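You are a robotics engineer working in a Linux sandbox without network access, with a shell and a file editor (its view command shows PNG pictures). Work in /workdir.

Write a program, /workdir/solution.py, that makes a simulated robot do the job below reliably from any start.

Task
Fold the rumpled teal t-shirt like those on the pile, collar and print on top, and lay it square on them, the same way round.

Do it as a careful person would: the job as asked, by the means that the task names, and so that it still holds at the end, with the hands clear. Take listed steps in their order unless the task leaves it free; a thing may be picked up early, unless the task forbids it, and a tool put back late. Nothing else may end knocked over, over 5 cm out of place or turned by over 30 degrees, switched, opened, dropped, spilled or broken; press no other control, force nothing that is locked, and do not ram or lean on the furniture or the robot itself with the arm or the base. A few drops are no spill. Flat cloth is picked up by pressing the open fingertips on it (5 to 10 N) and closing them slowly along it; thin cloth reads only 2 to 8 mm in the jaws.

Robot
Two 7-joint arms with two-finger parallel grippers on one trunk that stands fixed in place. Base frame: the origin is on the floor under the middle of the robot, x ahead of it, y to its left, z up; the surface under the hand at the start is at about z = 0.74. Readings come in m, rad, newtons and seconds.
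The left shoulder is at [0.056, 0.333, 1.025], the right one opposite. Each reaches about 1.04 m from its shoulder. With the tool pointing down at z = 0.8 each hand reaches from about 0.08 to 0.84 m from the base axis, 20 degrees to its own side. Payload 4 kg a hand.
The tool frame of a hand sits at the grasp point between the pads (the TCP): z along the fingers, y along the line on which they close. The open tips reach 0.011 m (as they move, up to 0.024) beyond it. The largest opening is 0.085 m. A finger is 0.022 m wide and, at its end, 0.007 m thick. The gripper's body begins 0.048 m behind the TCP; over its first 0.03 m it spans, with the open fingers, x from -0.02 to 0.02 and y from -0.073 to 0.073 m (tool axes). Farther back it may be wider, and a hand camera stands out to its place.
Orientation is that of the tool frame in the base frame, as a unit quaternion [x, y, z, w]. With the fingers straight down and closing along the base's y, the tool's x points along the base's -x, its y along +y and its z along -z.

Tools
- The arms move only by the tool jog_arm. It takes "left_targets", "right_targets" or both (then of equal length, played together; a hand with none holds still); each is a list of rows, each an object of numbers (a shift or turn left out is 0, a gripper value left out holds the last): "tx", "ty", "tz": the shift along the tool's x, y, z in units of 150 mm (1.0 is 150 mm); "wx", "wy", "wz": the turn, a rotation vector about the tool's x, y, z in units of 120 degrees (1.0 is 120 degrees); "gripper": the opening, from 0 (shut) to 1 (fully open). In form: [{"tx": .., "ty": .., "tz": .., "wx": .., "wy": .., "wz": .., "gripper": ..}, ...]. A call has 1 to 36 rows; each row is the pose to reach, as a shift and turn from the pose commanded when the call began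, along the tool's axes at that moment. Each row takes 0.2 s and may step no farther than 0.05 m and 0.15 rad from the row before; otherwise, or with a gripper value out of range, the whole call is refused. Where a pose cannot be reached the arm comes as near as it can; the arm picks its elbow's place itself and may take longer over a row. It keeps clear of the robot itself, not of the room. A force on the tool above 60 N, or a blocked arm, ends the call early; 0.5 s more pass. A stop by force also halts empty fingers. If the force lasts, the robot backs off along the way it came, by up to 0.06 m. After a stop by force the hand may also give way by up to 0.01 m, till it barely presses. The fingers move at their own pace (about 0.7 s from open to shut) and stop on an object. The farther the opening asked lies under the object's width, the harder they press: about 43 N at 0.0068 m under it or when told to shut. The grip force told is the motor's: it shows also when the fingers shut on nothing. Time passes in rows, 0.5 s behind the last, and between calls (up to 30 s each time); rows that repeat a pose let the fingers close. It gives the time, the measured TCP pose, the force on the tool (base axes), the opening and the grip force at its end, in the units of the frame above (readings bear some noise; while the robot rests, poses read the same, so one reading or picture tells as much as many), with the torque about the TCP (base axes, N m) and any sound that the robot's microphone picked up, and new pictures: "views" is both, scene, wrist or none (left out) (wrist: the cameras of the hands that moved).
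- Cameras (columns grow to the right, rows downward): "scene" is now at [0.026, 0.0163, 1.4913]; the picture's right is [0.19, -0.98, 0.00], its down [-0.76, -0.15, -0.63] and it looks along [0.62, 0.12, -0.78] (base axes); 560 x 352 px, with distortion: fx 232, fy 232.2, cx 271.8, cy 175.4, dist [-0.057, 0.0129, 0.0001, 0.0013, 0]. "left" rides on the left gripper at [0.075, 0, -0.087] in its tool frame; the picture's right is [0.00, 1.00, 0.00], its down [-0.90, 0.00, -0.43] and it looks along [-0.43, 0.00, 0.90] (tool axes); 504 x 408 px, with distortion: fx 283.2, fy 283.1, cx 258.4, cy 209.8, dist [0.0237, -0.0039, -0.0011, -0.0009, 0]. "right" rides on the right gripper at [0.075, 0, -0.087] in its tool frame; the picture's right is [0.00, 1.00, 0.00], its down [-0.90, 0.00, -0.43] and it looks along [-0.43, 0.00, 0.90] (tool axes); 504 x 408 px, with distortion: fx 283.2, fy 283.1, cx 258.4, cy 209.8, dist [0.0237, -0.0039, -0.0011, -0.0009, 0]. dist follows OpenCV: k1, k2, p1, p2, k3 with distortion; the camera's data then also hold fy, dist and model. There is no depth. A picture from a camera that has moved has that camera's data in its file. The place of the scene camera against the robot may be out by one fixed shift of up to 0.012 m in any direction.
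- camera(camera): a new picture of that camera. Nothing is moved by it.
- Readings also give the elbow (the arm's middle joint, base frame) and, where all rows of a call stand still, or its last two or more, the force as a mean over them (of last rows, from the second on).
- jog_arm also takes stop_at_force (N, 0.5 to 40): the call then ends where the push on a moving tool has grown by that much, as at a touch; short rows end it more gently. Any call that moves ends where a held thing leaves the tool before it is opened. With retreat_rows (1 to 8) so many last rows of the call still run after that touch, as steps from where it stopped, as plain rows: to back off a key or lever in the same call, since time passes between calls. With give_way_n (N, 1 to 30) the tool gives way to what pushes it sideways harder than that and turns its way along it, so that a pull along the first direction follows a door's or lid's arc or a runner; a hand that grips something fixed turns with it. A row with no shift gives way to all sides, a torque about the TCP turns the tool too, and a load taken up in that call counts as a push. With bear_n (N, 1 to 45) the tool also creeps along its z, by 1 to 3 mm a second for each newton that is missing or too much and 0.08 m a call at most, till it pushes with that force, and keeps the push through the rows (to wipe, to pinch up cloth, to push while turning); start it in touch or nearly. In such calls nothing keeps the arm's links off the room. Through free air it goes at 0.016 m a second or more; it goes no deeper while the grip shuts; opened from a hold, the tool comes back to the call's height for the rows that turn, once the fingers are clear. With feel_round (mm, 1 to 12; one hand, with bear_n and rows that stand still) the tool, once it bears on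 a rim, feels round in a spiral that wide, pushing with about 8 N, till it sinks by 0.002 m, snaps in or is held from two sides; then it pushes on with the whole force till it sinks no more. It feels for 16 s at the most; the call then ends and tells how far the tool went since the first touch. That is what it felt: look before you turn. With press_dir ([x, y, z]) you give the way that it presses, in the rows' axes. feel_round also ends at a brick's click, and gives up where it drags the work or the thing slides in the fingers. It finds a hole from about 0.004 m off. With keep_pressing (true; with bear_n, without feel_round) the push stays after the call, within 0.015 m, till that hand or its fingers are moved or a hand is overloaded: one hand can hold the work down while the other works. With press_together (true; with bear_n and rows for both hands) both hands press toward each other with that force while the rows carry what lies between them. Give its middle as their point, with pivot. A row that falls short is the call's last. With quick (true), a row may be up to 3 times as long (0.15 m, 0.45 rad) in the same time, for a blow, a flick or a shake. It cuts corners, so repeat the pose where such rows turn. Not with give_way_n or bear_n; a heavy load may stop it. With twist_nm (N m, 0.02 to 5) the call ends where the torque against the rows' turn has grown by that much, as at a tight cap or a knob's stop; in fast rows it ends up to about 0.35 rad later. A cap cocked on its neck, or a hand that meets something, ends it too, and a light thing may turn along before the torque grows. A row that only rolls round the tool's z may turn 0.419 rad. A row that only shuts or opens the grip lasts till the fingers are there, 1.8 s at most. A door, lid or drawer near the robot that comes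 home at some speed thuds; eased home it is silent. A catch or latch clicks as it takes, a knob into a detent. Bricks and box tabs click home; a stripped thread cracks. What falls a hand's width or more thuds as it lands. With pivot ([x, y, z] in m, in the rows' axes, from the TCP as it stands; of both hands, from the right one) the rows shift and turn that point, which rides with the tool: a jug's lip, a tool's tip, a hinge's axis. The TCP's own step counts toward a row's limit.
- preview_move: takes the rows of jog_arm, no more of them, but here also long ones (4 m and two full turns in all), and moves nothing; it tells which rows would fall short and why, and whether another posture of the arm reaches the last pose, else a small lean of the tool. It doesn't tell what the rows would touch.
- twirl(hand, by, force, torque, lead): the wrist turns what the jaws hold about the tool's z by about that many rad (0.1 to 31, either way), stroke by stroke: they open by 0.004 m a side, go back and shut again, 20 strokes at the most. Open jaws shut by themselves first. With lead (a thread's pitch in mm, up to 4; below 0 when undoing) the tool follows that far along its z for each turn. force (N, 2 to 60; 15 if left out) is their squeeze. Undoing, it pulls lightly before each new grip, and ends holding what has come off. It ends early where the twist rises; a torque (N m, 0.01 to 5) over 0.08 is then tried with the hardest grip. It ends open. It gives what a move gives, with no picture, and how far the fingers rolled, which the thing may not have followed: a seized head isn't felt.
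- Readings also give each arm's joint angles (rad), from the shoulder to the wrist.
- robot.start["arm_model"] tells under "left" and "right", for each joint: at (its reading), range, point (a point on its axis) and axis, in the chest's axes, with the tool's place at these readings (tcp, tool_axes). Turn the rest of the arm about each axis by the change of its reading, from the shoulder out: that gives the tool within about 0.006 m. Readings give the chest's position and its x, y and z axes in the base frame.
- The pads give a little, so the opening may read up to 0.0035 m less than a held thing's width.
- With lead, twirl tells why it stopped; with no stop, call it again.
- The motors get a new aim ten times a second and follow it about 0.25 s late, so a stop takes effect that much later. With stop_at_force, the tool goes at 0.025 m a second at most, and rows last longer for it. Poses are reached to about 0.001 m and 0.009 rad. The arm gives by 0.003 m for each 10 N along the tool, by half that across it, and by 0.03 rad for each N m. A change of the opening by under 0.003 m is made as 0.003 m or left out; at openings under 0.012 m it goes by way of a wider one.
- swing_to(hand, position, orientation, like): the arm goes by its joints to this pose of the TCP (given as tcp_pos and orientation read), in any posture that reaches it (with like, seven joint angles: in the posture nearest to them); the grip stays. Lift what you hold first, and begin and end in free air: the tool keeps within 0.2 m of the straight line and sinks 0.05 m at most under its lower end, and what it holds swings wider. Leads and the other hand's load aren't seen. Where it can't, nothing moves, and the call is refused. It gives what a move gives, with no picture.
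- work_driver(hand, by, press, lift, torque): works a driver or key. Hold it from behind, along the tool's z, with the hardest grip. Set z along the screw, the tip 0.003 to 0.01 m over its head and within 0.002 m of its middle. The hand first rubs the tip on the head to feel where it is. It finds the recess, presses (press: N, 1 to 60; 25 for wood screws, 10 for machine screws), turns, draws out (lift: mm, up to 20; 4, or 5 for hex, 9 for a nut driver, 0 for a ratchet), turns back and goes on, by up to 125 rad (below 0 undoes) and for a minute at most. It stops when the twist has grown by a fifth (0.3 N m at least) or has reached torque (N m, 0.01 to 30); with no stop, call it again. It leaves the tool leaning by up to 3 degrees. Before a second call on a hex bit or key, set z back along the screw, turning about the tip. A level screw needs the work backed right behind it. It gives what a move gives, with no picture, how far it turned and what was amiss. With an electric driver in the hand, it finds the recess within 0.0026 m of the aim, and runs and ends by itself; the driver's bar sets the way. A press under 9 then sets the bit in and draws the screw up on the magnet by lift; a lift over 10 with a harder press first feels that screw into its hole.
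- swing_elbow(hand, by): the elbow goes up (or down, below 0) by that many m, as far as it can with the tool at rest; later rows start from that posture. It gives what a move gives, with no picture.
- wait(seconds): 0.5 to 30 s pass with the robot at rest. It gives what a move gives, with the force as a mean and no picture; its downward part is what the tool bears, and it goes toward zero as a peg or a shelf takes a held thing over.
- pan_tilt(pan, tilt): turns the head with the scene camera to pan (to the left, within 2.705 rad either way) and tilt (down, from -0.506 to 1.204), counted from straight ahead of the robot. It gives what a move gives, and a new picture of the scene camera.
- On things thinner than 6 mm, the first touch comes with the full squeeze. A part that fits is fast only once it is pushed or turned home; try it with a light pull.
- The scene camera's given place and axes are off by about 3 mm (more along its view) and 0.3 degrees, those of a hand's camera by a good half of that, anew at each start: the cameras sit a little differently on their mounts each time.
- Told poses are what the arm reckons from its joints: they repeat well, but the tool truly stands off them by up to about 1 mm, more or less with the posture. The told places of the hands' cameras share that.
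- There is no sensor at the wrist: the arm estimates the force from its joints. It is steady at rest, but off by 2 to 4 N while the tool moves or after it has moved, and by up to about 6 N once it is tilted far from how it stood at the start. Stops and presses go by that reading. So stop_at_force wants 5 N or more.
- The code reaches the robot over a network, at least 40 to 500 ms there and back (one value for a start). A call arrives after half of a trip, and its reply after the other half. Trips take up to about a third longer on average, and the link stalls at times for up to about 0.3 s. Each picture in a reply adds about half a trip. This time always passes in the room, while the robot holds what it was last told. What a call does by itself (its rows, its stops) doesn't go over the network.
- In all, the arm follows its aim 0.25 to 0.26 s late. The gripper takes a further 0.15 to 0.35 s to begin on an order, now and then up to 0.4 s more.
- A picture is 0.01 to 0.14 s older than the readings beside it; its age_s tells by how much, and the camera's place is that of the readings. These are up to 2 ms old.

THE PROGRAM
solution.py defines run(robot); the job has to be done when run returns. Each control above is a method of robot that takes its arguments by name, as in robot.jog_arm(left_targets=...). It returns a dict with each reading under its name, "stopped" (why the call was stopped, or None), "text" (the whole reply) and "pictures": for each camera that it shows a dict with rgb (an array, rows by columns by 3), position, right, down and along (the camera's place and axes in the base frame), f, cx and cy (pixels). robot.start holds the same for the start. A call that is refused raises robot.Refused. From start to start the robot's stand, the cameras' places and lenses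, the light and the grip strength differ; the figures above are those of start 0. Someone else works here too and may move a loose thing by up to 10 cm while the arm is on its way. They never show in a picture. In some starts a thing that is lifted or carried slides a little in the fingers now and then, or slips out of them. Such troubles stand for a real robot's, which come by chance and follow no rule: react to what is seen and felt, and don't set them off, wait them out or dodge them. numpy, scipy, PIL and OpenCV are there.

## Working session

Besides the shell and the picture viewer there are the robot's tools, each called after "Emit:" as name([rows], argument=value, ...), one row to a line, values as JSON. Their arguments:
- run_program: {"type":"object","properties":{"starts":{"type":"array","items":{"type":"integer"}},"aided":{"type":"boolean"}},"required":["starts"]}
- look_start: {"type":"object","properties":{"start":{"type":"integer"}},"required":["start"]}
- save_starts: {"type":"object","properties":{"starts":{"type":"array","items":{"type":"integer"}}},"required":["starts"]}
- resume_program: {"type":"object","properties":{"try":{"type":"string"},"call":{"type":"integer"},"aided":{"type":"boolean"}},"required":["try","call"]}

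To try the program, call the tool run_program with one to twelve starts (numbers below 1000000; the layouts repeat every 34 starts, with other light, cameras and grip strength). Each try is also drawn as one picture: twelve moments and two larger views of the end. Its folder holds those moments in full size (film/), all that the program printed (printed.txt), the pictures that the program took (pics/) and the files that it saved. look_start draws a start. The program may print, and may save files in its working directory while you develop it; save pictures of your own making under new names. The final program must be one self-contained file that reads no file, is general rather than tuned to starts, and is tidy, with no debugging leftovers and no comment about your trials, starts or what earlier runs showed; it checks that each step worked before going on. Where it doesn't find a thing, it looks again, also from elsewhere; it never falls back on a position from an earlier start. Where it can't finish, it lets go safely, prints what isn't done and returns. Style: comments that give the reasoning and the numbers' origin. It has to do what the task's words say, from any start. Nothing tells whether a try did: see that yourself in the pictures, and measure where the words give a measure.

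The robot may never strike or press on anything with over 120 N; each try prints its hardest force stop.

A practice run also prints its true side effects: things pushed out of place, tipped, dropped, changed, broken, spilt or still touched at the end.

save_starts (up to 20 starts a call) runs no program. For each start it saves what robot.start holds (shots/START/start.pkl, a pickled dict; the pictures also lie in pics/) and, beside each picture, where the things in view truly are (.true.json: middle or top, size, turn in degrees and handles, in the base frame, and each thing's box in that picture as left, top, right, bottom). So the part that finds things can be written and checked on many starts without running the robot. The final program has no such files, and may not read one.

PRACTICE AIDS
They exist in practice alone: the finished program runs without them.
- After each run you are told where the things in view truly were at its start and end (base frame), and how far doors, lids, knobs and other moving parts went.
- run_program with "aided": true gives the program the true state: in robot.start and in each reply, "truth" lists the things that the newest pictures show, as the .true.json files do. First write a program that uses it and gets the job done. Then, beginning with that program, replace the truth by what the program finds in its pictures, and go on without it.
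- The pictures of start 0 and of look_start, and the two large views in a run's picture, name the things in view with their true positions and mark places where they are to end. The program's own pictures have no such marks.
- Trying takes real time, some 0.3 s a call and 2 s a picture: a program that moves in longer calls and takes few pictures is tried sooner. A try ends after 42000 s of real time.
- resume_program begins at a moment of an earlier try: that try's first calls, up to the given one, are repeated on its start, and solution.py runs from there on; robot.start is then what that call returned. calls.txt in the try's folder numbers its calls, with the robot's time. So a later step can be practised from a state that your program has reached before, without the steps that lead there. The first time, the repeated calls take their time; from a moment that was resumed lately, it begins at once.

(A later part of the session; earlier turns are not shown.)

```bash
cd /workdir/dev; sed -n 330,600p work.py
```

```text
    def print_faces_robot(self, x):
        """Whether the shirt that hangs across the table at x shows a quarter of its print or more."""
        wall = np.dstack([np.full(PLAN.shape[:2], x), PLAN[..., 1], PLAN[..., 0] + 0.4])
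        view = View(wall, self.shot("scene"))
        sheet = largest(view.cloth & (np.abs(wall[..., 1] - self.mid) < 0.33) & (wall[..., 2] > self.table + 0.08))
        return (view.print & sheet).sum() > self.print_points / 4

    def spread(self, upper):
        """Hang the shirt by its hem and lay it down along the table's depth. The face that looks away
        from where the hands go comes to lie on top, so the print's side decides the way."""
        self.stage, self.collar, self.shaken = "rumpled", None, 0
        self.take_hem(upper)
        # The hem is 0.45 m wide, and a pinch may lie 0.06 m off its corner. At x = 0.62 the head sees the print.
        span = self.stretch(np.array([0.62, self.mid]), math.pi / 2, HANG, 0, 0.33, 0.52)
        first, last = self.near + DEPTH - 0.04, max(self.near - 0.01, 0.25)
        if self.print_faces_robot(0.62):
            first, last = max(self.near + 0.03, NEAREST), first
        # Going down no faster than along, the hands keep the cloth that is laid from bunching.
        self.carry(self.abreast(first, span, HANG))
        self.carry(self.abreast(last, span, max(0.025, HANG - 0.02 - abs(last - first))))
        self.stage, self.collar = "spread", 0 if first > last else math.pi
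        self.let_go(HANDS)

    def shake_out(self, chest):
        """Hang the shirt by its shoulders, drawn taut, and lay it down again the same way round. That
        takes out the shear and the pleats which the hem leaves. Returns whether the shoulders were there."""
        mask, letters = self.overlook(chest.point(0.08, 0), math.pi / 2, 0)
        ends = None if letters is None else shoulders(mask, letters, chest.angle)
        if ends is None:
            return False
        span = self.pick_up(dict(zip(HANDS, sorted(ends, key=lambda end: -end[1]))), 0)
        # The collar comes to lie 0.08 m beyond the hands, and has to stay on the table and in their reach.
        away = math.cos(chest.angle) > 0
        if away:
            first, last = max(self.near + 0.03, NEAREST), min(self.near + DEPTH - 0.1, 0.86)
        else:
            first, last = self.near + DEPTH - 0.03, self.near + 0.11
        # The way out is shorter than the shirt, so the hem is left lying, unless that has not done it before.
        low = abs(last - first) + 0.02
        top = low if away and not self.shaken else HANG - 0.06
        self.shaken += 1
        span = self.stretch(np.array([min(first, 0.62), self.mid]), math.pi / 2, top, 0, span, 0.52)
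        self.carry(self.abreast(first, span, top))
        self.carry(self.abreast(first, span, low), self.abreast(last, span, 0.02), self.abreast(last, span, 0.015),
                   pace=0.04)
        self.let_go(HANDS)
        return True

    # ---- folding

    def fold_line(self, mask, letters, angle):
        """A Box as wide as the spread shirt on the line where it is to be halved, heading for the collar,
        and the shirt's worst flaw as a share of what is allowed."""
        frame = Box(letters.mean(0), angle)
        for _ in range(3):
            # The sleeves end 0.1 m under the print.
            (left, one, stray), (right, two, other) = (edge_of(mask, frame, -0.33, -0.13, side) for side in (1, -1))
            frame = Box(frame.middle, (one + two) / 2)
        # The print slants with the knit's rows, but more with wrinkles, so under half of its slant is followed.
        # The pinches and the bend of the fold take up 0.009 m of cloth.
        taper, climb, depth = one - two, slant(letters, frame), self.print_to_fold + 0.009
        sides = left - taper * depth / 2, taper * depth / 2 - right
        line = box_across(*[frame.point(0.4 * climb * y - depth, y) for y in sides])
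        below = reach_of(mask, Box(line.middle, frame.angle + math.pi / 2), (-0.14, 0, 0.14), 1).min()
        aside, ahead = neckline(mask, frame)
        # Each limit is what would put an edge or the collar of the folded shirt out by about 0.025 m.
        flaws = (abs(line.width - BODY * self.pile.width) / 0.045,            # pleats along the body
                 abs(left - right) / 0.04,                                    # front twisted against back
                 abs(climb) / 0.17, abs(taper) / 0.3, max(stray, other) / 0.012,
                 abs(aside) / 0.025, (self.pile.length - self.print_to_fold - ahead) / 0.028,
                 (0.27 - below) / 0.08)                                       # hem turned back toward the fold
        return line, max(flaws)

    def halve(self, chest, allowed):
        """Lift the shirt by the two ends of the cross fold and lay it down again, so that the lower
        half trails under the upper one. It ends with its collar to the left, where the pile is.
        Returns whether the shirt was spread well enough for that."""
        turned = 1 if math.cos(chest.angle) > 0 else -1
        mask, letters = self.overlook(chest.point(-0.12, 0), math.pi / 2, -turned * math.pi / 2)
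        if letters is None:
            return False
        line, flaw = self.fold_line(mask, letters, chest.angle)
        if not flaw < allowed:
            return False
        yaw, across = wrap(line.angle - math.pi / 2), (1 + turned) * math.pi / 2
        span = self.pick_up({h: line.point(0, turned * SIDE[h] * (line.width / 2 - INSET)) for h in HANDS}, yaw)
        # Both halves hang clear at this height, and 0.012 m of stretch keeps the fold from sagging.
        high = self.pile.length + 0.04
        taut = max(span, BODY * self.pile.width - 2 * INSET) + 0.012
        span = self.stretch(line.middle, yaw + across, high - 0.03, yaw, span, taut)
        # The hand nearer to the robot has to stay out of the other arm's way, so the turn ends 0.17 rad
        # short of a right angle and the right hand leans off.
        goal = Box((max(self.near + 0.24, 0.5), self.mid - 0.19 + 0.06 * turned), math.pi / 2 - 0.17 * turned)
        start, last = goal.point(high + 0.03, 0), goal.angle - math.pi / 2

        def hands(place, yaw, height, lean):
            both = pair(place, yaw + across, span, self.table + height, yaw)
            both["right"][5:] = along(yaw + math.pi / 2) * lean
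            return both

        self.carry(*[hands(line.middle + (start - line.middle) * s, yaw + (last - yaw) * s, high, 0.45 * s)
                     for s in np.linspace(0, 1, 7)[1:]])
        self.carry(hands(goal.middle, last, 0.02, 0.3), pace=0.035)
        self.stage, self.collar = "halved", goal.angle
        self.let_go(HANDS)
        return True

    def half_shirt(self, mask, letters, angle):
        """A Box in the middle of the cross fold, heading for the collar and as long as the halved shirt,
        and the shirt's worst flaw as a share of what is allowed."""
        middle = letters.mean(0)
        for _ in range(2):
            below, across, stray = edge_of(mask, Box(middle, angle + math.pi / 2), -0.17, 0.17, 1)
            angle = across - math.pi / 2
        extra, aside = below - self.print_to_fold, neckline(mask, Box(middle, angle))[0]
        # Where collar and print are out of line, both get near the middle, and the collar nearer.
        half = Box(Box(middle, angle).point(-below, 0.6 * aside), angle, self.pile.length + extra)
        # Each limit is what would put an edge or the print of the folded shirt out by about 0.025 m.
        return half, max(abs(extra) / 0.02, abs(slant(letters, half)) / 0.15, stray / 0.012, abs(aside) / 0.047)

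    def stack(self, chest, allowed):
        """Hang the halved shirt by its right side fold and take it to the pile. Returns whether it was
        halved well enough for that."""
        # The pile is measured anew, as someone may have moved it meanwhile.
        self.measure_pile()
        pile = self.pile
        # The fingers open wider than for other pinches, to take up four layers.
        mask, letters = self.overlook(chest.point(0.015, -0.03), chest.angle, chest.angle, 0.06)
        if letters is None:
            return False
        half, flaw = self.half_shirt(mask, letters, chest.angle)
        if not flaw < allowed:
            return False
        # The upper pinch must take both the shoulder and the hem, which is shorter where that is longer.
        side = 0.004 - pile.width / 2
        top = reach_of(mask, Box(half.middle, half.angle + math.pi / 2), [side], -1)[0]
        ends = {"left": min(top - 0.035, pile.length - 0.062 - abs(half.length - pile.length)), "right": 0.022}
        span = self.pick_up({h: half.point(end, side) for h, end in ends.items()}, half.angle) + 0.008
        self.stage, self.collar = "rumpled", None
        # The cross fold bulges out behind the lower pinch, so the hands go 0.014 m further ahead.
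        between = sum(ends.values()) / 2
        self.lay_on_pile(half.point(between, side), half.angle, span, between - half.length / 2 + 0.014)
        return True

    def lay_on_pile(self, middle, angle, span, lengthwise):
        """Laid leftward onto the pile, the hanging shirt's lower end becomes the left flap; on the
        way back the body covers it and the right flap trails under. Both hands are then on the robot's
        left, one behind the other, and lean so that their wrists and cameras pass each other."""
        arms, pile = self.arms, self.pile

        def hands(place, angle, z, left=(0, 0), right=0., twist=0.):
            both = pair(place, angle, span, z, angle)
            both["left"][5:] = left
            both["right"][3] += twist
            both["right"][5:] = along(angle + twist + math.pi / 2) * right
            return both

        def over(leftward, height, *leans):
            return hands(pile.point(lengthwise, leftward), pile.angle, self.pile_top + height, *leans)

        # Body, flap and sleeve hang 0.5 m long. On the way down, height and leftward place add up to
        # `line`, so that one pile's width of cloth still hangs when the flap reaches the left edge;
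        # the bend of the fold takes up 0.01 m, and the cloth runs 0.025 m ahead of the hands.
        high, aloft = 0.52, np.array([0.56, self.mid + 0.03])
        line, turn_at = 1.5 * pile.width - 0.01, pile.width / 2 - 0.025
        self.carry(hands(middle, angle, self.table + 0.03), hands(aloft, angle, self.pile_top + high))
        self.carry(*[hands(aloft, angle + (pile.angle - angle) * s, self.pile_top + high, (0.6 * s, 0), 0.9 * s, 0.26 * s)
                     for s in np.linspace(0, 1, 7)[1:]], over(line - high, high, (0.6, 0), 1.2, 0.26), pace=0.04)
        # A pause and a slow pace keep the cloth from swinging.
        arms.take(self.robot.wait(seconds=1))
        self.carry(over(turn_at, line - turn_at, (0.25, 0.45), 1.2, 0.26),
                   over(turn_at, line - pile.width / 2, (0.25, 0.45), 1.2, 0.26), pace=0.028)
        # The pinched ridge falls outward when it is let go, so it ends a finger's width inside the edge.
        self.carry(over(INSET - pile.width / 2, 0.022, (0, 0.7), 0.7), pace=0.028)
        self.stage, self.pats = "stacked", [0.09, -0.02, -0.11]
        self.let_go(HANDS, park=False)
        arms.move({"left": [to(z=self.table + 0.35, lean=(0, 0))],
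                   "right": [to((0.4, self.mid - 0.05), self.table + 0.25)]})

    def pat_down(self):
        """Press the left fold flat, which the laying has left standing as a loop some 0.05 m high."""
        arms, pile = self.arms, self.pile
        while self.pats:
            xy = pile.point(self.pats[0], pile.width / 2 - 0.03)
            above = to(xy, self.pile_top + 0.09, pile.angle - math.pi / 2, 0.07, (0, 0.3))
            arms.move({"left": [above, to(z=self.pile_top + 0.045)], "right": [self.park("right")] * 2})
            arms.move({"left": [to(z=self.pile_top)]}, pace=0.005, stop_at_force=8)
            arms.move({"left": [above]})
            del self.pats[0]

    def lies_square(self):
        """Whether the print lies where the pile's does, and no edge stands out over the pile's. Seen from
        above, the higher shirt's edges seem 0.005 m further out than they are."""
        pile = self.pile
        view = View(level(self.pile_top + 0.015), self.look_at_pile())
        mask = largest(view.cloth & view.seen & pile.mask(0.2))
        letters = lettering(view, morph(mask, cv2.MORPH_ERODE, 0.02))
        if letters is None or len(letters) < 0.7 * self.print_points:
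            return False
        over = np.abs(pile.local(PLAN[mask])).max(0) - np.array([pile.length, pile.width]) / 2
        shift = pile.local(letters.mean(0)) - (self.print_to_fold - pile.length / 2, 0)
        return over.max() < 0.021 and np.abs(shift).max() < 0.03 and abs(slant(letters, pile)) < 0.12

    # ---- deciding

    def late(self):
        return self.arms.read["clock"] - self.robot.start["clock"] > PATIENCE

    def go_on(self, chest):
        """Take a spread or halved shirt one step further. Returns whether it lay well enough for that.
        More is let pass as the means to better it run out."""
        if self.stage == "halved":
            return self.stack(chest, 2.5 if self.late() else 1)
        return (self.shaken > 0 and self.halve(chest, 0.85 + 0.15 * self.shaken)
                or self.shaken < 3 and self.shake_out(chest)
                or self.late() and self.halve(chest, 2.5))

    def next_step(self):
        """Look how the shirt lies and take it one step further, or else begin a new round."""
        if self.stage == "unseen":
            self.survey()
            return
        found = None
        if self.stage == "stacked":
            self.pat_down()
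            if self.lies_square():
                self.stage = "done"
                return
        else:
            found = self.find_shirt()
        # A step that has failed twice running is not tried a third time.
        if found and self.stage != "rumpled" and self.setbacks < 2:
            letters = lettering(*found)
            if letters is not None and self.go_on(Box(letters.mean(0), self.collar)):
                return
        if self.late():
            raise OutOfTime()
        if self.stage != "rumpled":
            print(f"The shirt is not {self.stage} neatly; beginning anew.")
        self.spread(self.take_chest() if found else self.take_off_pile())


UNDONE = {"unseen": "the shirt and the pile were not found",
          "rumpled": "the shirt is neither folded nor laid square on the pile",
          "spread": "the shirt lies on the table, not folded",
          "halved": "the shirt lies on the table, folded once only",
          "stacked": "the shirt lies on the pile, but not neatly"}


def run(robot):
    job = Job(robot)
    troubles = (Upset, robot.Refused)
    while job.stage != "done" and job.setbacks < 6:
        try:
            if job.setbacks:
                job.put_down()
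            job.next_step()
            job.setbacks = 0
        except troubles as trouble:
            job.setbacks += 1
            print(f"Setback: {trouble}")
        except OutOfTime:
            break
    if job.stage == "done":
        print("The shirt lies folded and square on the pile.")
        return
    for step in (job.put_down, job.clear_view):
        with contextlib.suppress(*troubles):
            step()
    print(f"Not done: {UNDONE[job.stage]}.")
```

```bash
cd /workdir/dev; cat run.py; echo ------; cat x3.py; echo -----; cat dbg.py; echo ----; cat x2.py; echo ----; cat j2.py; echo; echo -----; cat off.py
```

```text
import sys,os,shutil,time,json,numpy as np
from PIL import Image
import mock
def play(src,start=1,heap=0,name=None,V=None,**kw):
    out=f'/tmp/m/{name or f"{start}_{heap}"}'; shutil.rmtree(out,ignore_errors=True); os.makedirs(out+'/pics')
    r=mock.Robot(start,heap,out,**kw); g={'__name__':'sol'}; os.chdir(out)
    exec(compile(src,'sol','exec'),g)
    if V: g['V'].update(V)
    so=sys.stdout; sys.stdout=open('printed.txt','w',1); t=time.time()
    try: g['run'](r)
    except BaseException:
        import traceback; traceback.print_exc(file=sys.stdout)
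    print('END clock',round(r.clock),'active',round(r.active),'real',round(time.time()-t)); sys.stdout=so
    if r.film: r.savefilm('film.png')
    Image.fromarray(r.top()).save('top.png'); np.save('x.npy',r.c.x)
    return r
def cat(*fs): return '\n'.join(open(os.path.join(mock.HERE,f)).read() for f in fs)
def _one(a): play(*a[0],**a[1]); return 0
def many(jobs):
    from multiprocessing import Pool
    with Pool(2) as p: p.map(_one,jobs,1)
def sheet(paths,out,cols=4,scale=1):
    ims=[Image.open(p).convert('RGB') if os.path.exists(p) else None for p in paths]; w=max(i.width for i in ims if i); h=max(i.height for i in ims if i)
    S=Image.new('RGB',(w*cols,h*-(-len(ims)//cols)))
    for k,i in enumerate(ims):
        if i: S.paste(i,(w*(k%cols),h*(k//cols)))
    S.resize((int(S.width*scale),int(S.height*scale)),Image.LANCZOS).save(out)
------
def run(robot):
    import traceback
    if not V.get('mock'): V.update(VARIANTS[min(VARIANTS,key=lambda k:np.linalg.norm(np.array(k)-robot.start['left_tcp_pos'][:2]))])
    print(V)
    globals().update({k:v for k,v in V.items() if k.isupper()})
    job=Job(robot); job.survey(0.15)
    if V.get('mock'):
        c=robot.c; chest=job.chest
        job.chest=lambda view: (lambda n:(n,unit(n-c.x[:,:2].mean(0))))(c.x[c.near(0,0.085,1),:2].astype(float))
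        if V.get('flat'):
            c.x[:,0]=job.near+0.355+V['flat']*(0.34-c.U[:,1]); c.x[:,1]=job.mid-V['flat']*c.U[:,0]; c.x[:,2]=0.745+c.U[:,2]*c.th*0.55; c.x[:,1]+=V.get('shear',0)*(0.34-c.U[:,1]); c.v[:]=0; robot.quiet=0; robot.wait(1)
    take_chest=job.take_chest
    def limited():
        if time.time()-T0>V.get('nonew',2500): raise SystemExit
        return take_chest()
    job.take_chest=limited
    pat=job.pat_down
    job.pat_down=lambda:(job.lies_square(),pat())
    upset=False
    try:
        for k in range(10):
            try:
                if upset: job.put_down()
                upset=False
                if job.next_step() or job.stacked: break
                if V.get('until')=='shaken' and job.shaken: job.flat_shirt(job.overlook(np.array([job.near+0.37,job.mid]),math.pi/2,0,PINCH_OPEN)); job.arms.move({h:[job.park(h)] for h in HANDS}); return
            except (Upset,robot.Refused) as e:
                print('UPSET',round(job.arms.read['clock']),repr(e)[:140],[f.name for f in traceback.extract_tb(e.__traceback__) if f.name!='g'][2:]); upset=True
        if job.stacked and V.get('redo',1):
            job.look_at_pile(job.pile,-0.1); job.arms.move({h:[job.park(h)] for h in HANDS})
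            mark(job,'redo'); job.take_top(job.pile.point(0.09,0),job.pile_top+0.02)
            job.arms.move({'left':[to((0.55,job.mid+0.1),job.table+HANG)]})
            print('  hangs',np.array(TRUE['own_corners'])[:,2].tolist(),'neck',TRUE['neck'][2],'open',job.arms.opening('left')); mark(job,'hung')
    except SystemExit: print('limit')
    except Upset as e: print('UPSET',repr(e)[:100])
-----

# ================================================================ development wrappers
import time, sys, functools
V = {}
T0 = time.time()
NOTE = [0]
PILE = {}
LOG = open("log.txt", "w")
TRUE = {}
def trace(arms, reply):
    r = arms.read
    s = " ".join(f"{h[0].upper()}{arms.tips(h).round(3).tolist()} F{np.round(r[h + '_wrist_force']).astype(int).tolist()} o{r[h + '_opening'] * 1000:.1f}" for h in HANDS)
    LOG.write(f"[{r['clock']:.1f}|{time.time() - T0:.0f}] {s} {reply.get('stopped') or ''}\n")
    LOG.write(f"      q {np.round(r['left_joint angles'], 2).tolist()} {np.round(r['right_joint angles'], 2).tolist()}\n")
    for t in reply.get("truth") or []:
        if "yaw" in t and PILE.get(t["foot_top_z"][0]) != t["centre"]:
            PILE[t["foot_top_z"][0]] = t["centre"]; LOG.write(f"      pile {t['centre']} {t['yaw']}\n")
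        if "own_corners" in t:
            TRUE.update(t)
            LOG.write(f"      truth {t['own_corners']} neck {t.get('neck')} top {t.get('top_z')} open {t.get('lies_open')} box {t.get('corners')}\n")
    LOG.flush()
def note(name, view, points=(), lines=()):
    im, nearest = None, np.full(PLAN.shape[:2], np.inf)
    for picture, hidden in view.shots:
        shown = lay_out(picture, picture["rgb"], view.points); distance = np.linalg.norm(view.points - picture["position"], axis=-1)
        better = (lay_out(picture, ~hidden, view.points) > 0.5) & (distance < nearest); nearest[better] = distance[better]
        im = shown if im is None else np.where(better[..., None], shown, im)
    im = (255 * (im / 255.) ** 0.7).astype(np.uint8)
    im[view.cloth & ~morph(view.cloth, cv2.MORPH_ERODE, CELL)] = (255, 80, 80)
    im[view.print] = (255, 0, 255)
    im[~view.seen] //= 2
    px = lambda p: tuple(int(v) for v in ((np.array(p[:2]) - PLAN[0, 0]) / CELL)[::-1])
    for k, p in enumerate(points):
        cv2.circle(im, px(p), 4, [(255, 255, 0), (0, 90, 255), (255, 0, 255), (255, 128, 0)][k % 4], 2)
    for l in lines:
        cv2.polylines(im, [np.array([px(p) for p in l])], False, (255, 255, 0), 1)
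    im = np.ascontiguousarray(im[::-1, ::-1][30:420, 30:540])
    cv2.putText(im, f"{NOTE[0]} {name}", (3, 16), 0, 0.6, (255, 0, 0), 2)
    cv2.imwrite(f"n{NOTE[0]:02d}_{name.split()[0]}.png", im[..., ::-1])
    NOTE[0] += 1
def mark(job, n):
    LOG.write(f"== {n}\n"); print(n, round(job.arms.read["clock"]), round(time.time() - T0))
def r3(*v): return np.round(np.hstack(v).astype(float), 3).tolist()
def after(cls, name, report):
    """Call report(locals, result) whenever the method returns."""
    f = getattr(cls, name); code = f.__code__
    def g(*a, **k):
        got, old = {}, sys.gettrace()
        def tracer(frame, event, arg):
            if frame.f_code is not code: return None
            sys.settrace(lambda *x: None); frame.f_trace_lines = False
            def local(fr, ev, ar):
                if ev == "return": got.update(fr.f_locals)
                return local
            return local
        sys.settrace(tracer)
        try: out = f(*a, **k)
        finally:
            if old is None: sys.settrace(None)
        try: report(type("L", (), got), out)
        except Exception as e: LOG.write(f"      report {name} {e!r}\n")
        return out
    setattr(cls, name, g)
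_take, _move = Arms.take, Arms.move
def take(self, reply):
    _take(self, reply); trace(self, reply); return reply
def move(self, ways, pace=0.046, views=None, **how):
    return _move(self, ways, pace, views or (None if V.get("blind") else "scene"), **how)
Arms.take, Arms.move = take, move
def _flat(l, out):
    if l.letters is None: print("  flat? no print"); return note("flat", l.view)
    print("  flat?", "ok" if out else "no", "w,taper,climb,l-r,stray,below,ang", r3(l.line.width, l.taper, l.climb, l.left - l.right, max(l.stray, l.other), l.below, math.degrees(l.frame.angle)))
    note("flat", l.view, [l.middle], [l.ends])
def _half(l, out):
    if l.letters is None: print("  half? no print"); return note("half", l.view)
    print("  half?", "ok" if out else "no", "extra,climb,stray,tops,sides", r3(l.extra, l.climb, l.stray, reach_of(l.mask, Box(l.half.middle, l.across), (-0.14, 0.14), -1), *[reach_of(l.mask, l.half, [0.04], s) for s in (1, -1)]))
    note("half", l.view, [l.middle], [[l.half.point(0, 0.25), l.half.point(0, -0.25)]])
def _square(l, out):
    note("end", l.view, [], [np.vstack([l.pile.corners()] * 2)]); h = np.array([l.pile.length, l.pile.width]) / 2
    print("square?", out, "far,left,near,right", r3(l.outline.max(0) - h, -l.outline.min(0) - h), "print", r3(l.shift, l.climb, len(l.letters) / l.self.print_points), "top", TRUE.get("top_z"))
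def _pile(l, out):
    j = l.self; note("pile", l.view, [l.letters.mean(0)], [np.vstack([j.pile.corners()] * 2)])
    print("table", r3(j.table, j.near, j.right), "pile", r3(j.pile_top, j.pile.middle, j.pile.angle, j.pile.length, j.pile.width, j.print_to_fold, j.print_points))
def _sh(l, out):
    if not hasattr(l, "collar"): print("  shoulders? no print or short"); return note("shoulders", l.view)
    print("  shoulders?", "ok" if out else "no", "collar,climb,wide", r3(l.collar, l.climb * 2, l.wide))
    note("shoulders", l.view, [l.middle, *l.ends])
after(Job, "shoulders", _sh)
after(Job, "flat_shirt", _flat); after(Job, "half_shirt", _half); after(Job, "lies_square", _square); after(Job, "measure_pile", _pile)
after(Job, "close_on", lambda l, o: print("  grip", [round(l.arms.opening(h) * 1000, 1) for h in l.points]))
after(Job, "stretch", lambda l, o: print("  span", round(o, 3)))
after(Job, "take_corner", lambda l, o: (note("corner", l.view, [l.tip]), l.tries_left < 2 and print("  MISSED", 2 - l.tries_left)))
after(Job, "check_unmoved", lambda l, o: LOG.write(f"      fresh {area(l.fresh):.4f}\n"))
after(Job, "chest", lambda l, o: note("chest", l.view, [o[0]]))
after(Job, "print_faces_robot", lambda l, o: note(f"hang {(l.view.print & l.sheet).sum()}", l.view))
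after(Job, "take_hem", lambda l, o: (print("  apart", r3(l.apart, l.ahead, l.aside)), mark(l.self, "both")))
for _n, _m in (("spread", "spread"), ("shake_out", "shaken"), ("halve", "halved"), ("stack", "stacked"), ("pat_down", "patted")):
    after(Job, _n, lambda l, o, _m=_m: mark(l.self, _m))
_toward = Job.corner_toward
def toward(self, direction):
    f = _toward(self, direction)
    def choose(view):
        c = f(view); note("toward", view, [c[0]]); return c
    return choose
Job.corner_toward = toward
----
def run(robot):
    import traceback
    job=Job(robot); arms=job.arms
    def step(name,f):
        LOG.write(f"== {name}\n"); worst.clear(); Q.clear(); t=arms.read['clock']
        try: f()
        except BaseException as e: print(name,'FAILED',repr(e)[:200], [(f.name,f.lineno) for f in traceback.extract_tb(e.__traceback__) if f.name!='g'][2:5])
        q=np.array(Q); print(name,'short',worst,'t',round(arms.read['clock']-t),'q5',r3(q[:,4].min(),q[:,4].max(),q[:,11].min(),q[:,11].max()),'q6',r3(q[:,5].min(),q[:,12].min()))
        try:
            arms.move({h:[to(z=max(arms.spot[h][2],job.table+0.25))] for h in HANDS})
            for h in ('right','left'):
                if arms.twisted(h): print('  twisted',h); arms.swing(h,job.park(h))
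                arms.move({h:[job.park(h)]})
        except BaseException as e: print(' park FAILED',repr(e)[:200])
    job.survey(0.15)
    worst=[]; Q=[]; play=arms.play; move=arms.move; fail=[None]
    def checked(rows,views,**how):
        if len(rows)>8 and not how and arms.spot['right'][4]<0.001 and max(r['right'][1][1] if 'right' in r else -1 for r in rows)>0.25:
            checked(rows[:8],None); return checked(rows[8:],views)
        r=play(rows,views,**how); Q.append([*arms.read['left_joint angles'],*arms.read['right_joint angles']])
        for h in rows[0]:
            e=np.linalg.norm(arms.tips(h)-rows[-1][h][1][:3])
            if e>0.012: worst.append((h,round(float(e),3),rows[-1][h][1][:3].round(2).tolist(),arms.read['clock']))
        if 'short' in r['text'] or 'reach' in r['text']: LOG.write('TEXT '+r['text'][:600]+'\n')
        if fail[0] and fail[0]() : fail[0]=None; raise Missed('test')
        return r
    arms.play=checked
    def lifted(ways,**k):
        ways={h:[w.copy() for w in ws] for h,ws in ways.items()}
        for h,ws in ways.items():
            for w in ws:
                if w[2]<job.table+0.2 and not w[1]>job.pile.middle[1]-0.17: w[2]=job.table+0.2
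        return move(ways,**k)
    arms.move=lifted; V['blind']=1
    def fake(points,yaw):
        arms.move({h:[to(xy,job.table+0.12,yaw,lean=(0,0)),to(grip=0)] for h,xy in points.items()})
        return np.linalg.norm(points['left']-points['right'])
    job.pick_up=fake; job.holds=lambda h:True
    job.view=lambda *a,**k:None
    job.overlook=lambda m,a,yaw,grip:arms.move({h:[spot_to_see(h,np.append(m+along(a)*SIDE[h]*0.15,job.table),0.4,yaw,grip)] for h in HANDS})
    globals()['note']=lambda *a,**k:None
    for ang,x,tilt in((0.,job.near+0.31,0.25),(math.pi,job.near+0.39,-0.25)):
        flat=Box((x,job.mid),ang+tilt*V.get('sign',1),0,0.45); job.flat_shirt=lambda *a:flat
        step(f'halve{ang:.0f}',lambda:job.halve(flat))
        turned=1 if ang==0 else -1
        half=Box((max(job.near+0.24,0.5),job.mid-0.19+0.06*turned),math.pi/2-0.17*turned,job.pile.length+0.004)
        job.half_shirt=lambda *a:half; job.shirt=lambda v:Box(half.point(0.165,0),half.angle,0.33,0.45).mask()
        step(f'fly{ang:.0f}',lambda:(job.stack(half),ang==0 and job.pat_down(),job.look_at_pile(job.pile)))
    for keeper in HANDS:
        def slip():
            job.holds=lambda h:True
            fail[0]=lambda:arms.spot['right'][1]>job.pile.middle[1]+0.08
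            try: job.stack(half)
            except Missed: pass
            for h in HANDS: arms.spot[h]=arms.spot_now(h)
            job.holds=lambda h:h==keeper
            job.put_down()
        step('slip '+keeper,slip)
    print('real',round(time.time()-T0),'clock',arms.read['clock'])
----
from run import *
J=(0,1,2,4)
many([((cat('core.py','work.py','dbg.py','x2.py'),s,0),dict(nocloth=True)) for s in J])
for s in J: print(s,open(f'/tmp/m/{s}_0/printed.txt').read())

-----
import json,glob,numpy as np,re,ast
from PIL import Image
exec(open('/workdir/dev/core.py').read())
def load(f):
    p=json.load(open(f[:-4]+'.json')); p['rgb']=np.array(Image.open(f).convert('RGB'))
    for k in('position','right','down','along'): p[k]=np.array(p[k])
    return p
def pile_of(run):
    return np.array(ast.literal_eval(re.search(r'pile (\[.*?\])',[l for l in open(run+'/log.txt') if l.strip().startswith('pile') and '0.769]' in l][0]).group(1)))
def truths(run):
    out=[]
    for l in open(run+'/log.txt'):
        if l.startswith('['): head=l
        m=re.match(r'\s+truth (\[\[.*?\]\]) neck (\[.*?\]) top (\S+) open (\S+) box (.*)',l)
        if m: out.append((head,np.array(ast.literal_eval(m[1])),np.array(ast.literal_eval(m[2])),float(m[3]),float(m[4]),np.array(ast.literal_eval(m[5]))))
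    return out
def rect(p,c,z,half=0.24,res=0.001):
    g=np.arange(half,-half,-res); P=np.stack([*np.meshgrid(c[0]+g,c[1]+g,indexing='ij'),np.full((len(g),)*2,z)],-1)
    im=lay_out(p,p['rgb'],P); return (255*(im/255.)**0.6).astype(np.uint8)
```

```bash
cd /workdir/dev; cat mock.py | head -150; cat v9.py; cat feat.py | head -50
```

```text
"""Local stand-in for the robot: same API, own cloth model and renderer."""
import numpy as np, cv2, math, pickle, json, os, time, copy
from PIL import Image
from scipy.spatial.transform import Rotation as Rot
from scipy.spatial import ConvexHull
import cloth as CL
from cloth import Cloth, v4, raster, F, I
from kin import Arm
HERE=os.path.dirname(os.path.abspath(__file__))
class Refused(Exception): pass
def tipx(w): return 0.011+0.0571*(math.sqrt(1-((w/2-0.0051)/0.0571)**2)-0.7556)
rv=lambda v:Rot.from_rotvec(v).as_matrix()
H=('left','right')
def texture(S):
    t=np.zeros((800,800,3),np.uint8); t[:]=(34,104,96)
    cv2.putText(t,'BRAMELUNE',(305,200),0,1.05,(215,220,205),5); cv2.putText(t,'taps and bottles',(328,236),0,0.55,(215,220,205),2)
    cv2.ellipse(t,(400,0),(95,85),0,0,180,(25,80,75),3)
    return t
def tube(a,b,r,n=8):
    d=b-a; u=np.cross(d,[0.3,0.5,0.8]); u/=np.linalg.norm(u); w=np.cross(d/np.linalg.norm(d),u); d1=d/np.linalg.norm(d)
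    ring=np.array([u*math.cos(t)+w*math.sin(t) for t in np.arange(n)*2*math.pi/n])*r
    cs=[(a-d1*r*0.8,0.2)]+[(a+d*s,1) for s in np.linspace(0,1,5)]+[(b+d1*r*0.8,0.2)]
    V=np.vstack([c+ring*k for c,k in cs]); T=[]
    for s in range(len(cs)-1):
        for i in range(n): j=(i+1)%n; T+=[(s*n+i,s*n+j,s*n+n+i),(s*n+j,s*n+n+j,s*n+n+i)]
    return V,np.array(T)
def segdist(a,b,c,d):
    t=np.linspace(0,1,7)[:,None]; P=a+(b-a)*t; e=d-c; u=np.clip((P-c)@e/(e@e),0,1)[:,None]
    return np.linalg.norm(P-c-u*e,axis=1).min()
class Robot:
    Refused=Refused
    def __init__(s,start=1,heap=0,out=None,aided=False,nocloth=False,slip=0.,**kw):
        s.rng=np.random.default_rng(start*100+(heap or 0)); d=pickle.load(open(f'{HERE}/../shots/{start%34}/start.pkl','rb'))
        tr=json.load(open(f'{HERE}/../shots/{start%34}/pics/000_scene.true.json'))['things']
        s.pile=np.array(tr[1]['centre'][:2]); s.x0=s.pile[0]-0.204; s.y0=s.pile[1]-0.826; s.aided=aided; s.out=out; s.nocloth=nocloth; s.slip=slip
        s.model=d['arm_model']; s.arm={h:Arm(s.model[h],np.array(d['chest position'])) for h in H}; s.q={h:s.arm[h].at.copy() for h in H}
        s.pose={h:s.arm[h].fk(s.q[h])[:2] for h in H}; s.cmd=dict(s.pose); s.w={h:0.085 for h in H}; s.aim=dict(s.w); s.force={h:0. for h in H}; s.hold={h:None for h in H}
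        s.head=list(d['head pan, tilt']); s.f=d['pictures']['scene']['f']; s.clock=0.; s.quiet=9.; s.active=0.; s.n=0; s.film=[]; s.warned=set(); s.nextfilm=0; s.events=[]
        s.camerr=np.array([0.006,-0.007,0.004])+s.rng.normal(0,0.002,3)
        s.c=c=Cloth(**kw); s.tex=texture(c.S); s.setboxes()
        hp=pickle.load(open(f'{HERE}/heaps.pkl','rb')) if heap is not None else None
        if hp is not None and len(hp[0])==c.n:
            x=hp[heap%len(hp)].copy(); x[:,:2]-=x[:,:2].mean(0); n=x[c.neck,:2]; t=np.array(tr[0]['neck'][:2])-tr[0]['centre'][:2]
            c.x[:,:3]=x@rv([0,0,math.atan2(t[1],t[0])-math.atan2(n[1],n[0])]).T+[*tr[0]['centre'][:2],0]
        s.start=s.reply(None,['scene','right','left']); s.start['arm_model']=s.model
    def setboxes(s):
        x0,y0,p=s.x0,s.y0,s.pile
        s.B=[((x0,y0,0.715),(x0+0.75,y0+1,0.74),s.c.mut),((p[0]-0.177,p[1]-0.14,0.73),(p[0]+0.177,p[1]+0.14,0.779),0.6),((-1,y0+1.01,0),(2,2,3),0.4),((x0+0.76,-2,0),(2,2,3),0.4),((-2,-2,-1),(2,2,0),0.5),((-0.2,-0.45,0.72),(0.17,0.45,0.74),0.4)]
        s.c.boxes(s.B)
    def surf(s,p):
        return max([hi[2] for lo,hi,m in s.B[:2] if lo[0]<p[0]<hi[0] and lo[1]<p[1]<hi[1]],default=0)
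    def sink(s,p,R,w):
        tips=[p+R@[a,b,tipx(w)] for a in(-0.011,0.011) for b in(-w/2-0.004,w/2+0.004)]
        return max(s.surf(t)-t[2] for t in tips)
    def warn(s,m):
        k=(m[:18],s.n)
        if k not in s.warned: s.warned.add(k); s.events.append((round(s.clock,1),m)); print(f'  !!MOCK {s.clock:.1f} {m}')
    def links(s,h):
        p,R,P,A=s.arm[h].fk(s.q[h]); p,R=s.pose[h]; w=s.w[h]
        L=[(P[1],P[3],0.055),(P[3],P[5],0.047),(P[5],p-R[:,2]*0.15,0.046),(p+R@[0,-0.03-w/4,-0.065],p+R@[0,0.03+w/4,-0.065],0.022),(p-R[:,2]*0.15,p-R[:,2]*0.09,0.04),(p+R@[0.075,0,-0.105],p+R@[0.06,0,-0.16],0.022)]
        return L+[(p+R@[0,k*(w/2+0.006),tipx(w)-0.006],p+R@[0,k*(w/2+0.01),-0.05],0.008) for k in(-1,1)]
    def check(s):
        L={h:s.links(h) for h in H}
        for h in H:
            for k,(a,b,r) in enumerate(L[h]):
                for e in(a,b):
                    if e[1]+r>s.y0+1.01 or e[0]+r>s.x0+0.76: s.warn(f'wall {h} link {k}')
                    if k<6 and e[2]-r<s.surf(e): s.warn(f'table {h} link {k}')
                if k>0 and segdist(a,b,np.array([-0.04,0,0.8]),np.array([-0.02,0,1.5]))<r+0.07: s.warn(f'head {h} link {k}')
        d=min((segdist(a,b,c,e)-r-q,i,j) for i,(a,b,r) in enumerate(L['left'][:6]) for j,(c,e,q) in enumerate(L['right'][:6]))
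        if d[0]<0.015: s.warn(f'arms close together {d}')
    def tick(s,goal,dt=0.2):
        """goal: {hand:(p,R)}; hands go there in dt"""
        old=dict(s.pose); w0=dict(s.w); c=s.c; s.over=0
        for h in H:
            floor=0.003 if s.hold[h] is not None and len(s.hold[h][0]) else 0.
            s.w[h]+=np.clip(max(s.aim[h],floor)-s.w[h],-0.12*dt,0.12*dt)
            p,R=goal.get(h,s.cmd[h]); pen=max(0,s.sink(p,R,s.w[h])); s.force[h]=pen*4000+(4 if pen>0 else 0)
            if s.force[h]>60: s.warn(f'force {h} {s.force[h]:.0f}')
            p=p+[0,0,pen]
            if np.abs(p-old[h][0]).max()>1e-5 or np.abs(R-old[h][1]).max()>1e-5:
                s.q[h],e=s.arm[h].ik(s.q[h],p,R)
                if e>0.003: s.warn(f'short {h} {e:.3f} at {p.round(2)} q {s.q[h].round(2)}'); p,R=s.arm[h].fk(s.q[h])[:2]
            s.pose[h]=(p,R)
        s.check(); s.clock+=dt
        if s.nocloth: return
        near=any(np.linalg.norm(c.x[:,:3]-(s.pose[h][0]+s.pose[h][1][:,2]*0.01),axis=1).min()<0.06 for h in H)
        if near: s.quiet=0
        if s.quiet>0.6: return
        s.active+=dt; n=max(1,round(dt/0.008)); caps={h:s.links(h)[2:] for h in H}; back=c.x.copy()
        for h in H:
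            p,R=old[h]
            if s.w[h]<w0[h]-1e-6 and s.hold[h] is None and s.aim[h]<0.03 or s.hold[h] is None and s.w[h]<w0[h]-1e-6 and s.force[h]>0:
                l=(c.x[:,:3]-p)@R; t=tipx(w0[h]); sel=np.where((np.abs(l[:,0])<0.0135)&(np.abs(l[:,1])<w0[h]/2+0.006)&(l[:,2]<t+0.003)&(l[:,2]>-0.03)&(c.w>0))[0]
                a=l[sel]; b=a.copy(); b[:,1]*=0.06; hgt=t-a[:,2]
                ymax=np.abs(a[:,1]).max(initial=0); b[:,2]=tipx(0)-np.minimum(0.05,hgt+0.8*(ymax-np.abs(a[:,1])))
                if len(sel): c.w[sel]=0; s.hold[h]=(sel,a,b,w0[h])
            elif s.hold[h] is not None and (s.w[h]>w0[h]+1e-6 or s.w[h]<0.004 and s.pose[h][0][2]>0.85 and s.rng.random()<s.slip*dt):
                if s.w[h]<=w0[h]+1e-6: s.warn(f'slip {h}'); s.slipped=True
                c.w[s.hold[h][0]]=1; s.hold[h]=None
        ws={h:Rot.from_matrix(old[h][1].T@s.pose[h][1]).as_rotvec() for h in H}
        for i in range(n):
            u=(i+1)/n; C=[];Rr=[]
            for h in H:
                p=old[h][0]+(s.pose[h][0]-old[h][0])*u; w=w0[h]+(s.w[h]-w0[h])*u; vel=(s.pose[h][0]-old[h][0])/dt
                if s.hold[h] is not None:
                    R=old[h][1]@rv(ws[h]*u); sel,a,b,wa=s.hold[h]; k=min(1,(wa-w)/(wa-0.003)); l=a+(b-a)*k
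                    c.kv[sel,:3]=(l@R.T+p-c.x[sel,:3])/0.008
                if near:
                    for j,(a,b,r) in enumerate(caps[h]):
                        if j>=4 and (s.hold[h] is not None or w<0.012): continue
                        C.append((a-vel*dt*(1-i/n),b-a,vel)); Rr.append(r)
            c.caps(np.array(C).reshape(-1,3,3),Rr); c.advance()
        s.quiet=s.quiet+dt if np.percentile(np.abs(c.x-back).max(1),99)<0.004*dt else 0
        if all(s.hold[h] is not None for h in H):
            a,b=(s.hold[h][0] for h in H); rest=np.linalg.norm(c.U[a,None,:2]-c.U[None,b,:2],axis=2); cur=np.linalg.norm(c.x[a,None,:3]-c.x[None,b,:3],axis=2)
            s.over=(cur-rest).max()-0.01
            if (cur-rest).max()>0.06: s.warn(f'overstretched by {(cur-rest).max():.3f}')
        if s.out and s.active>=s.nextfilm: s.nextfilm=s.active+1.; s.film.append(s.shot())
    def shot(s,big=1):
        o=np.array([0.15,-1.15,1.6]); al=np.array([0.55,0.1,0.9])-o; al/=np.linalg.norm(al); r=np.cross(al,[0,0,1]); r/=np.linalg.norm(r)
        im=s.render(dict(position=o,right=r,down=np.cross(al,r),along=al,f=290*big,fy=290*big,cx=130*big,cy=110*big),260*big,220*big,True)
        cv2.putText(im,f'{s.clock:.0f}',(2,12),0,0.45,(255,0,0)); return im
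    def render(s,p,W,Hh,thin=False):
        o=p['position']; M=np.array([p['right'],p['down'],p['along']]); u,v=np.meshgrid((np.arange(W)-p['cx'])/p['f'],(np.arange(Hh)-p['cy'])/p['fy'])
        D=(np.stack([u,v,np.ones_like(u)],-1)@M).astype(F); D[np.abs(D)<1e-7]=1e-7; Z=np.zeros((Hh,W),F); im=np.zeros((Hh,W,3),F)
        for k,((lo,hi,m),col) in enumerate(zip(s.B,[(190,182,170),(30,92,86),(160,153,140),(165,158,145),(120,110,98),(50,50,52)])):
            t0=(np.array(lo,F)-o.astype(F))/D; t1=(np.array(hi,F)-o.astype(F))/D; tn=np.minimum(t0,t1).max(-1); hit=(tn<np.maximum(t0,t1).min(-1))&(tn>0); hit&=1/np.maximum(tn,1e-6)>Z
            Z[hit]=1/tn[hit]; im[hit]=col
            if k==1:
                P=o+D[hit]*tn[hit][:,None]; im[hit]=s.tex[np.clip(((hi[0]-P[:,0])*1000).astype(int),0,799),np.clip(((s.pile[1]-P[:,1])*1000+400).astype(int),0,799)]*np.where(P[:,2:]>0.778,0.9,0.6)
        O=np.zeros((Hh,W,4),F); ID=np.full((Hh,W),-1,I); c=s.c
        def draw(V,T,A,id0):
            l=(V-o)@M.T; z=np.where(l[:,2]>0.02,1/np.maximum(l[:,2],0.02),-1)
            raster(len(T),np.ascontiguousarray(T,I),v4(np.c_[l[:,0]*z*p['f']+p['cx'],l[:,1]*z*p['fy']+p['cy'],z]),A,W,Hh,Z,O,ID,id0)
        CL.normals(c.n,c.x,c.nrm,len(c.T),c.T); light=np.abs(c.nrm[:,:3]@[-0.35,-0.3,0.89])
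        draw(c.x[:,:3],c.T,v4(np.c_[c.U[:,:2],light]),0)
        for h in H:
            for j,(a,b,r) in enumerate(s.links(h)):
                if j==5 and p.get('hand')==h: continue
                V,T=tube(a,b,r*(0.3 if thin and j<3 else 1)); draw(V,T,v4(np.c_[np.full(len(V),215. if j<3 else 28.),np.zeros((len(V),2))]),100000)
        m=(ID>=0)&(ID<100000); a=O[m]; col=s.tex[np.clip((a[:,1]*1000).astype(int),0,799),np.clip((a[:,0]*1000+400).astype(int),0,799)].astype(F)
        col[c.side[ID[m]]==1]=(34,104,96) if not thin else (60,90,150); im[m]=col*(0.5+0.55*a[:,2:3]); m=ID>=100000; im[m]=O[m][:,:1]
        im=cv2.GaussianBlur(im,(0,0),0.6)+s.rng.normal(0,1.5,im.shape).astype(F)
        return np.clip(im,0,255).astype(np.uint8)
    def picture(s,name):
        if name=='scene':
            pan,t=s.head; al=np.array([math.cos(t)*math.cos(pan),math.cos(t)*math.sin(pan),-math.sin(t)]); r=np.array([math.sin(pan),-math.cos(pan),0]); dn=np.cross(al,r)
            p=dict(position=np.array([0,0,1.548])+al*0.06+dn*0.014,right=r,down=dn,along=al,f=s.f,fy=s.f,cx=272.,cy=175.); W,Hh=560,352; err=s.camerr
        else:
from feat import *
# the three hand-camera overlooks (shoulders, flat, half) rectified with the collar up
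ims=[]
for s in sys.argv[2].split(','):
    run=f'/workdir/runs/{sys.argv[1]}_start{s}'; O=overlooks(run)
    O=O[:3] if len(sys.argv)<4 else O[-3:]
    for k in range(3):
        if k>=len(O): ims.append(np.zeros((400,400,3),np.uint8)); continue
        pair=O[k]
        v,m=view_of(run,pair); P=marks(v,m); mid=P.mean(0)
        ang=heading(mid-PLAN[m].mean(0)) if k<2 else math.pi/2
        if k==0:
            v1,m1=view_of(run,O[1]) if len(O)>1 else (v,m); ang=heading(marks(v1,m1).mean(0)-PLAN[m1].mean(0)) if len(O)>1 else 0
        if k<2: ang=0 if math.cos(ang)>0 else math.pi
        fr=Box(mid,ang); res=0.0019
        a=np.arange(0.25,-0.6,-res)[:400]; b=np.arange(0.38,-0.4,-res)[:400]
        A,B=np.meshgrid(a,b,indexing='ij'); G=np.dstack([mid+np.dstack([A,B])@fr.axes,np.full(A.shape,0.745)])
        im=None; near=np.full(A.shape,np.inf)
        for p,h in v.shots:
            sh=lay_out(p,p['rgb'],G); d=np.linalg.norm(G-p['position'],axis=-1); be=(lay_out(p,~h,G)>0.5)&(d<near); near[be]=d[be]
            im=sh if im is None else np.where(be[...,None],sh,im)
        im[~np.isfinite(near)]*=0.3
        im=np.ascontiguousarray((255*(im/255.)**0.6).astype(np.uint8)); cv2.line(im,(200,0),(200,400),(255,255,0),1)
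        cv2.putText(im,f'{s}',(3,18),0,0.6,(255,0,0),2); ims.append(im)
ims+=[ims[0]*0]*(-len(ims)%3)
rows=[np.vstack(ims[i:i+3]) for i in range(0,len(ims),3)]
Image.fromarray(np.hstack(rows)).save('t.png')
from off import *
import sys,os
def shot(f):
    p=load(f); hidden=np.zeros(p['rgb'].shape[:2],bool)
    z=p['along']*0.902+p['down']*-0.432; x=p['along']*-0.432+p['down']*-0.902
    tcp=p['position']-x*0.075+z*0.087
    hidden[int(pixels(p,tcp+x*0.013+z*(SHUT_TIP+0.003))[1]):]=1
    return p,hidden
def overlooks(run):
    out=[]
    for f in sorted(glob.glob(run+'/pics/*_right.json')):
        l=f.replace('_right','_left')
        if not os.path.exists(l): continue
        a,b=json.load(open(f)),json.load(open(l))
        if all(1.2<q['position'][2]<1.3 and q['along'][2]<-0.8 for q in(a,b)) and abs(a['position'][2]-b['position'][2])<0.04 and 0.2<np.linalg.norm(np.array(a['position'])-b["position"])<0.42: out.append((l[:-5]+'.png',f[:-5]+'.png'))
    return out
def view_of(run,pair):
    v=View(level(0.745),*[shot(f) for f in pair]); c=pile_of(run)[:2]
    v.cloth&=~Box(c,0,0.42,0.34).mask(); m=largest(morph(v.cloth,cv2.MORPH_OPEN,0.005))
    return v,v.cloth&morph(m,cv2.MORPH_DILATE,0.01)
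def marks(v,m):
    k=v.print&m; k&=largest(morph(k,cv2.MORPH_DILATE,0.025)); return PLAN[k]
def printshape(P,frame):
    l=frame.local(P); l-=l.mean(0)
    w,u=np.linalg.eigh(l.T@l); pca=math.atan(u[0,1]/u[1,1])
    st=np.linspace(-0.075,0.075,16); top=np.array([l[np.abs(l[:,1]-s)<0.008,0].max(initial=-1) for s in st])
    c=np.polyfit(st,top,2); return pca,c[1],c[0]
if __name__=='__main__':
  for s in sys.argv[2].split(','):
    run=f'/workdir/runs/{sys.argv[1]}_start{s}'; O=overlooks(run); txt=open(run+'/printed.txt').read()
    ang=math.radians(ast.literal_eval(re.findall(r'flat\? (\[.*?\])',txt)[-1])[-1])
    v,m=view_of(run,O[0]); P=marks(v,m); frame=Box(P.mean(0),ang)
    for _ in range(3):
        (left,one,_),(right,two,_)=(edge_of(m,frame,-0.33,-0.13,side) for side in(1,-1)); frame=Box(frame.point(0,(left-right)/2),(one+two)/2,0,left+right)
    fr=Box(P.mean(0),frame.angle+math.pi/2)
    sh=reach_of(m,fr,(0.19,0.139,-0.139,-0.19),-1)
    print(s,len(O),'flat conv',round(one-two,3),'print',np.round(printshape(P,frame),3),'off',frame.local(P.mean(0))[1].round(3),'shoulders',sh.round(3))
    if len(O)>1:
        h=ast.literal_eval(re.findall(r'half\? (\[.*?\])',txt)[-1]); v,m=view_of(run,O[1]); P=marks(v,m)
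        print('       half depth',h[0],'print',np.round(printshape(P,Box(P.mean(0),math.radians(h[2]))),3))
```

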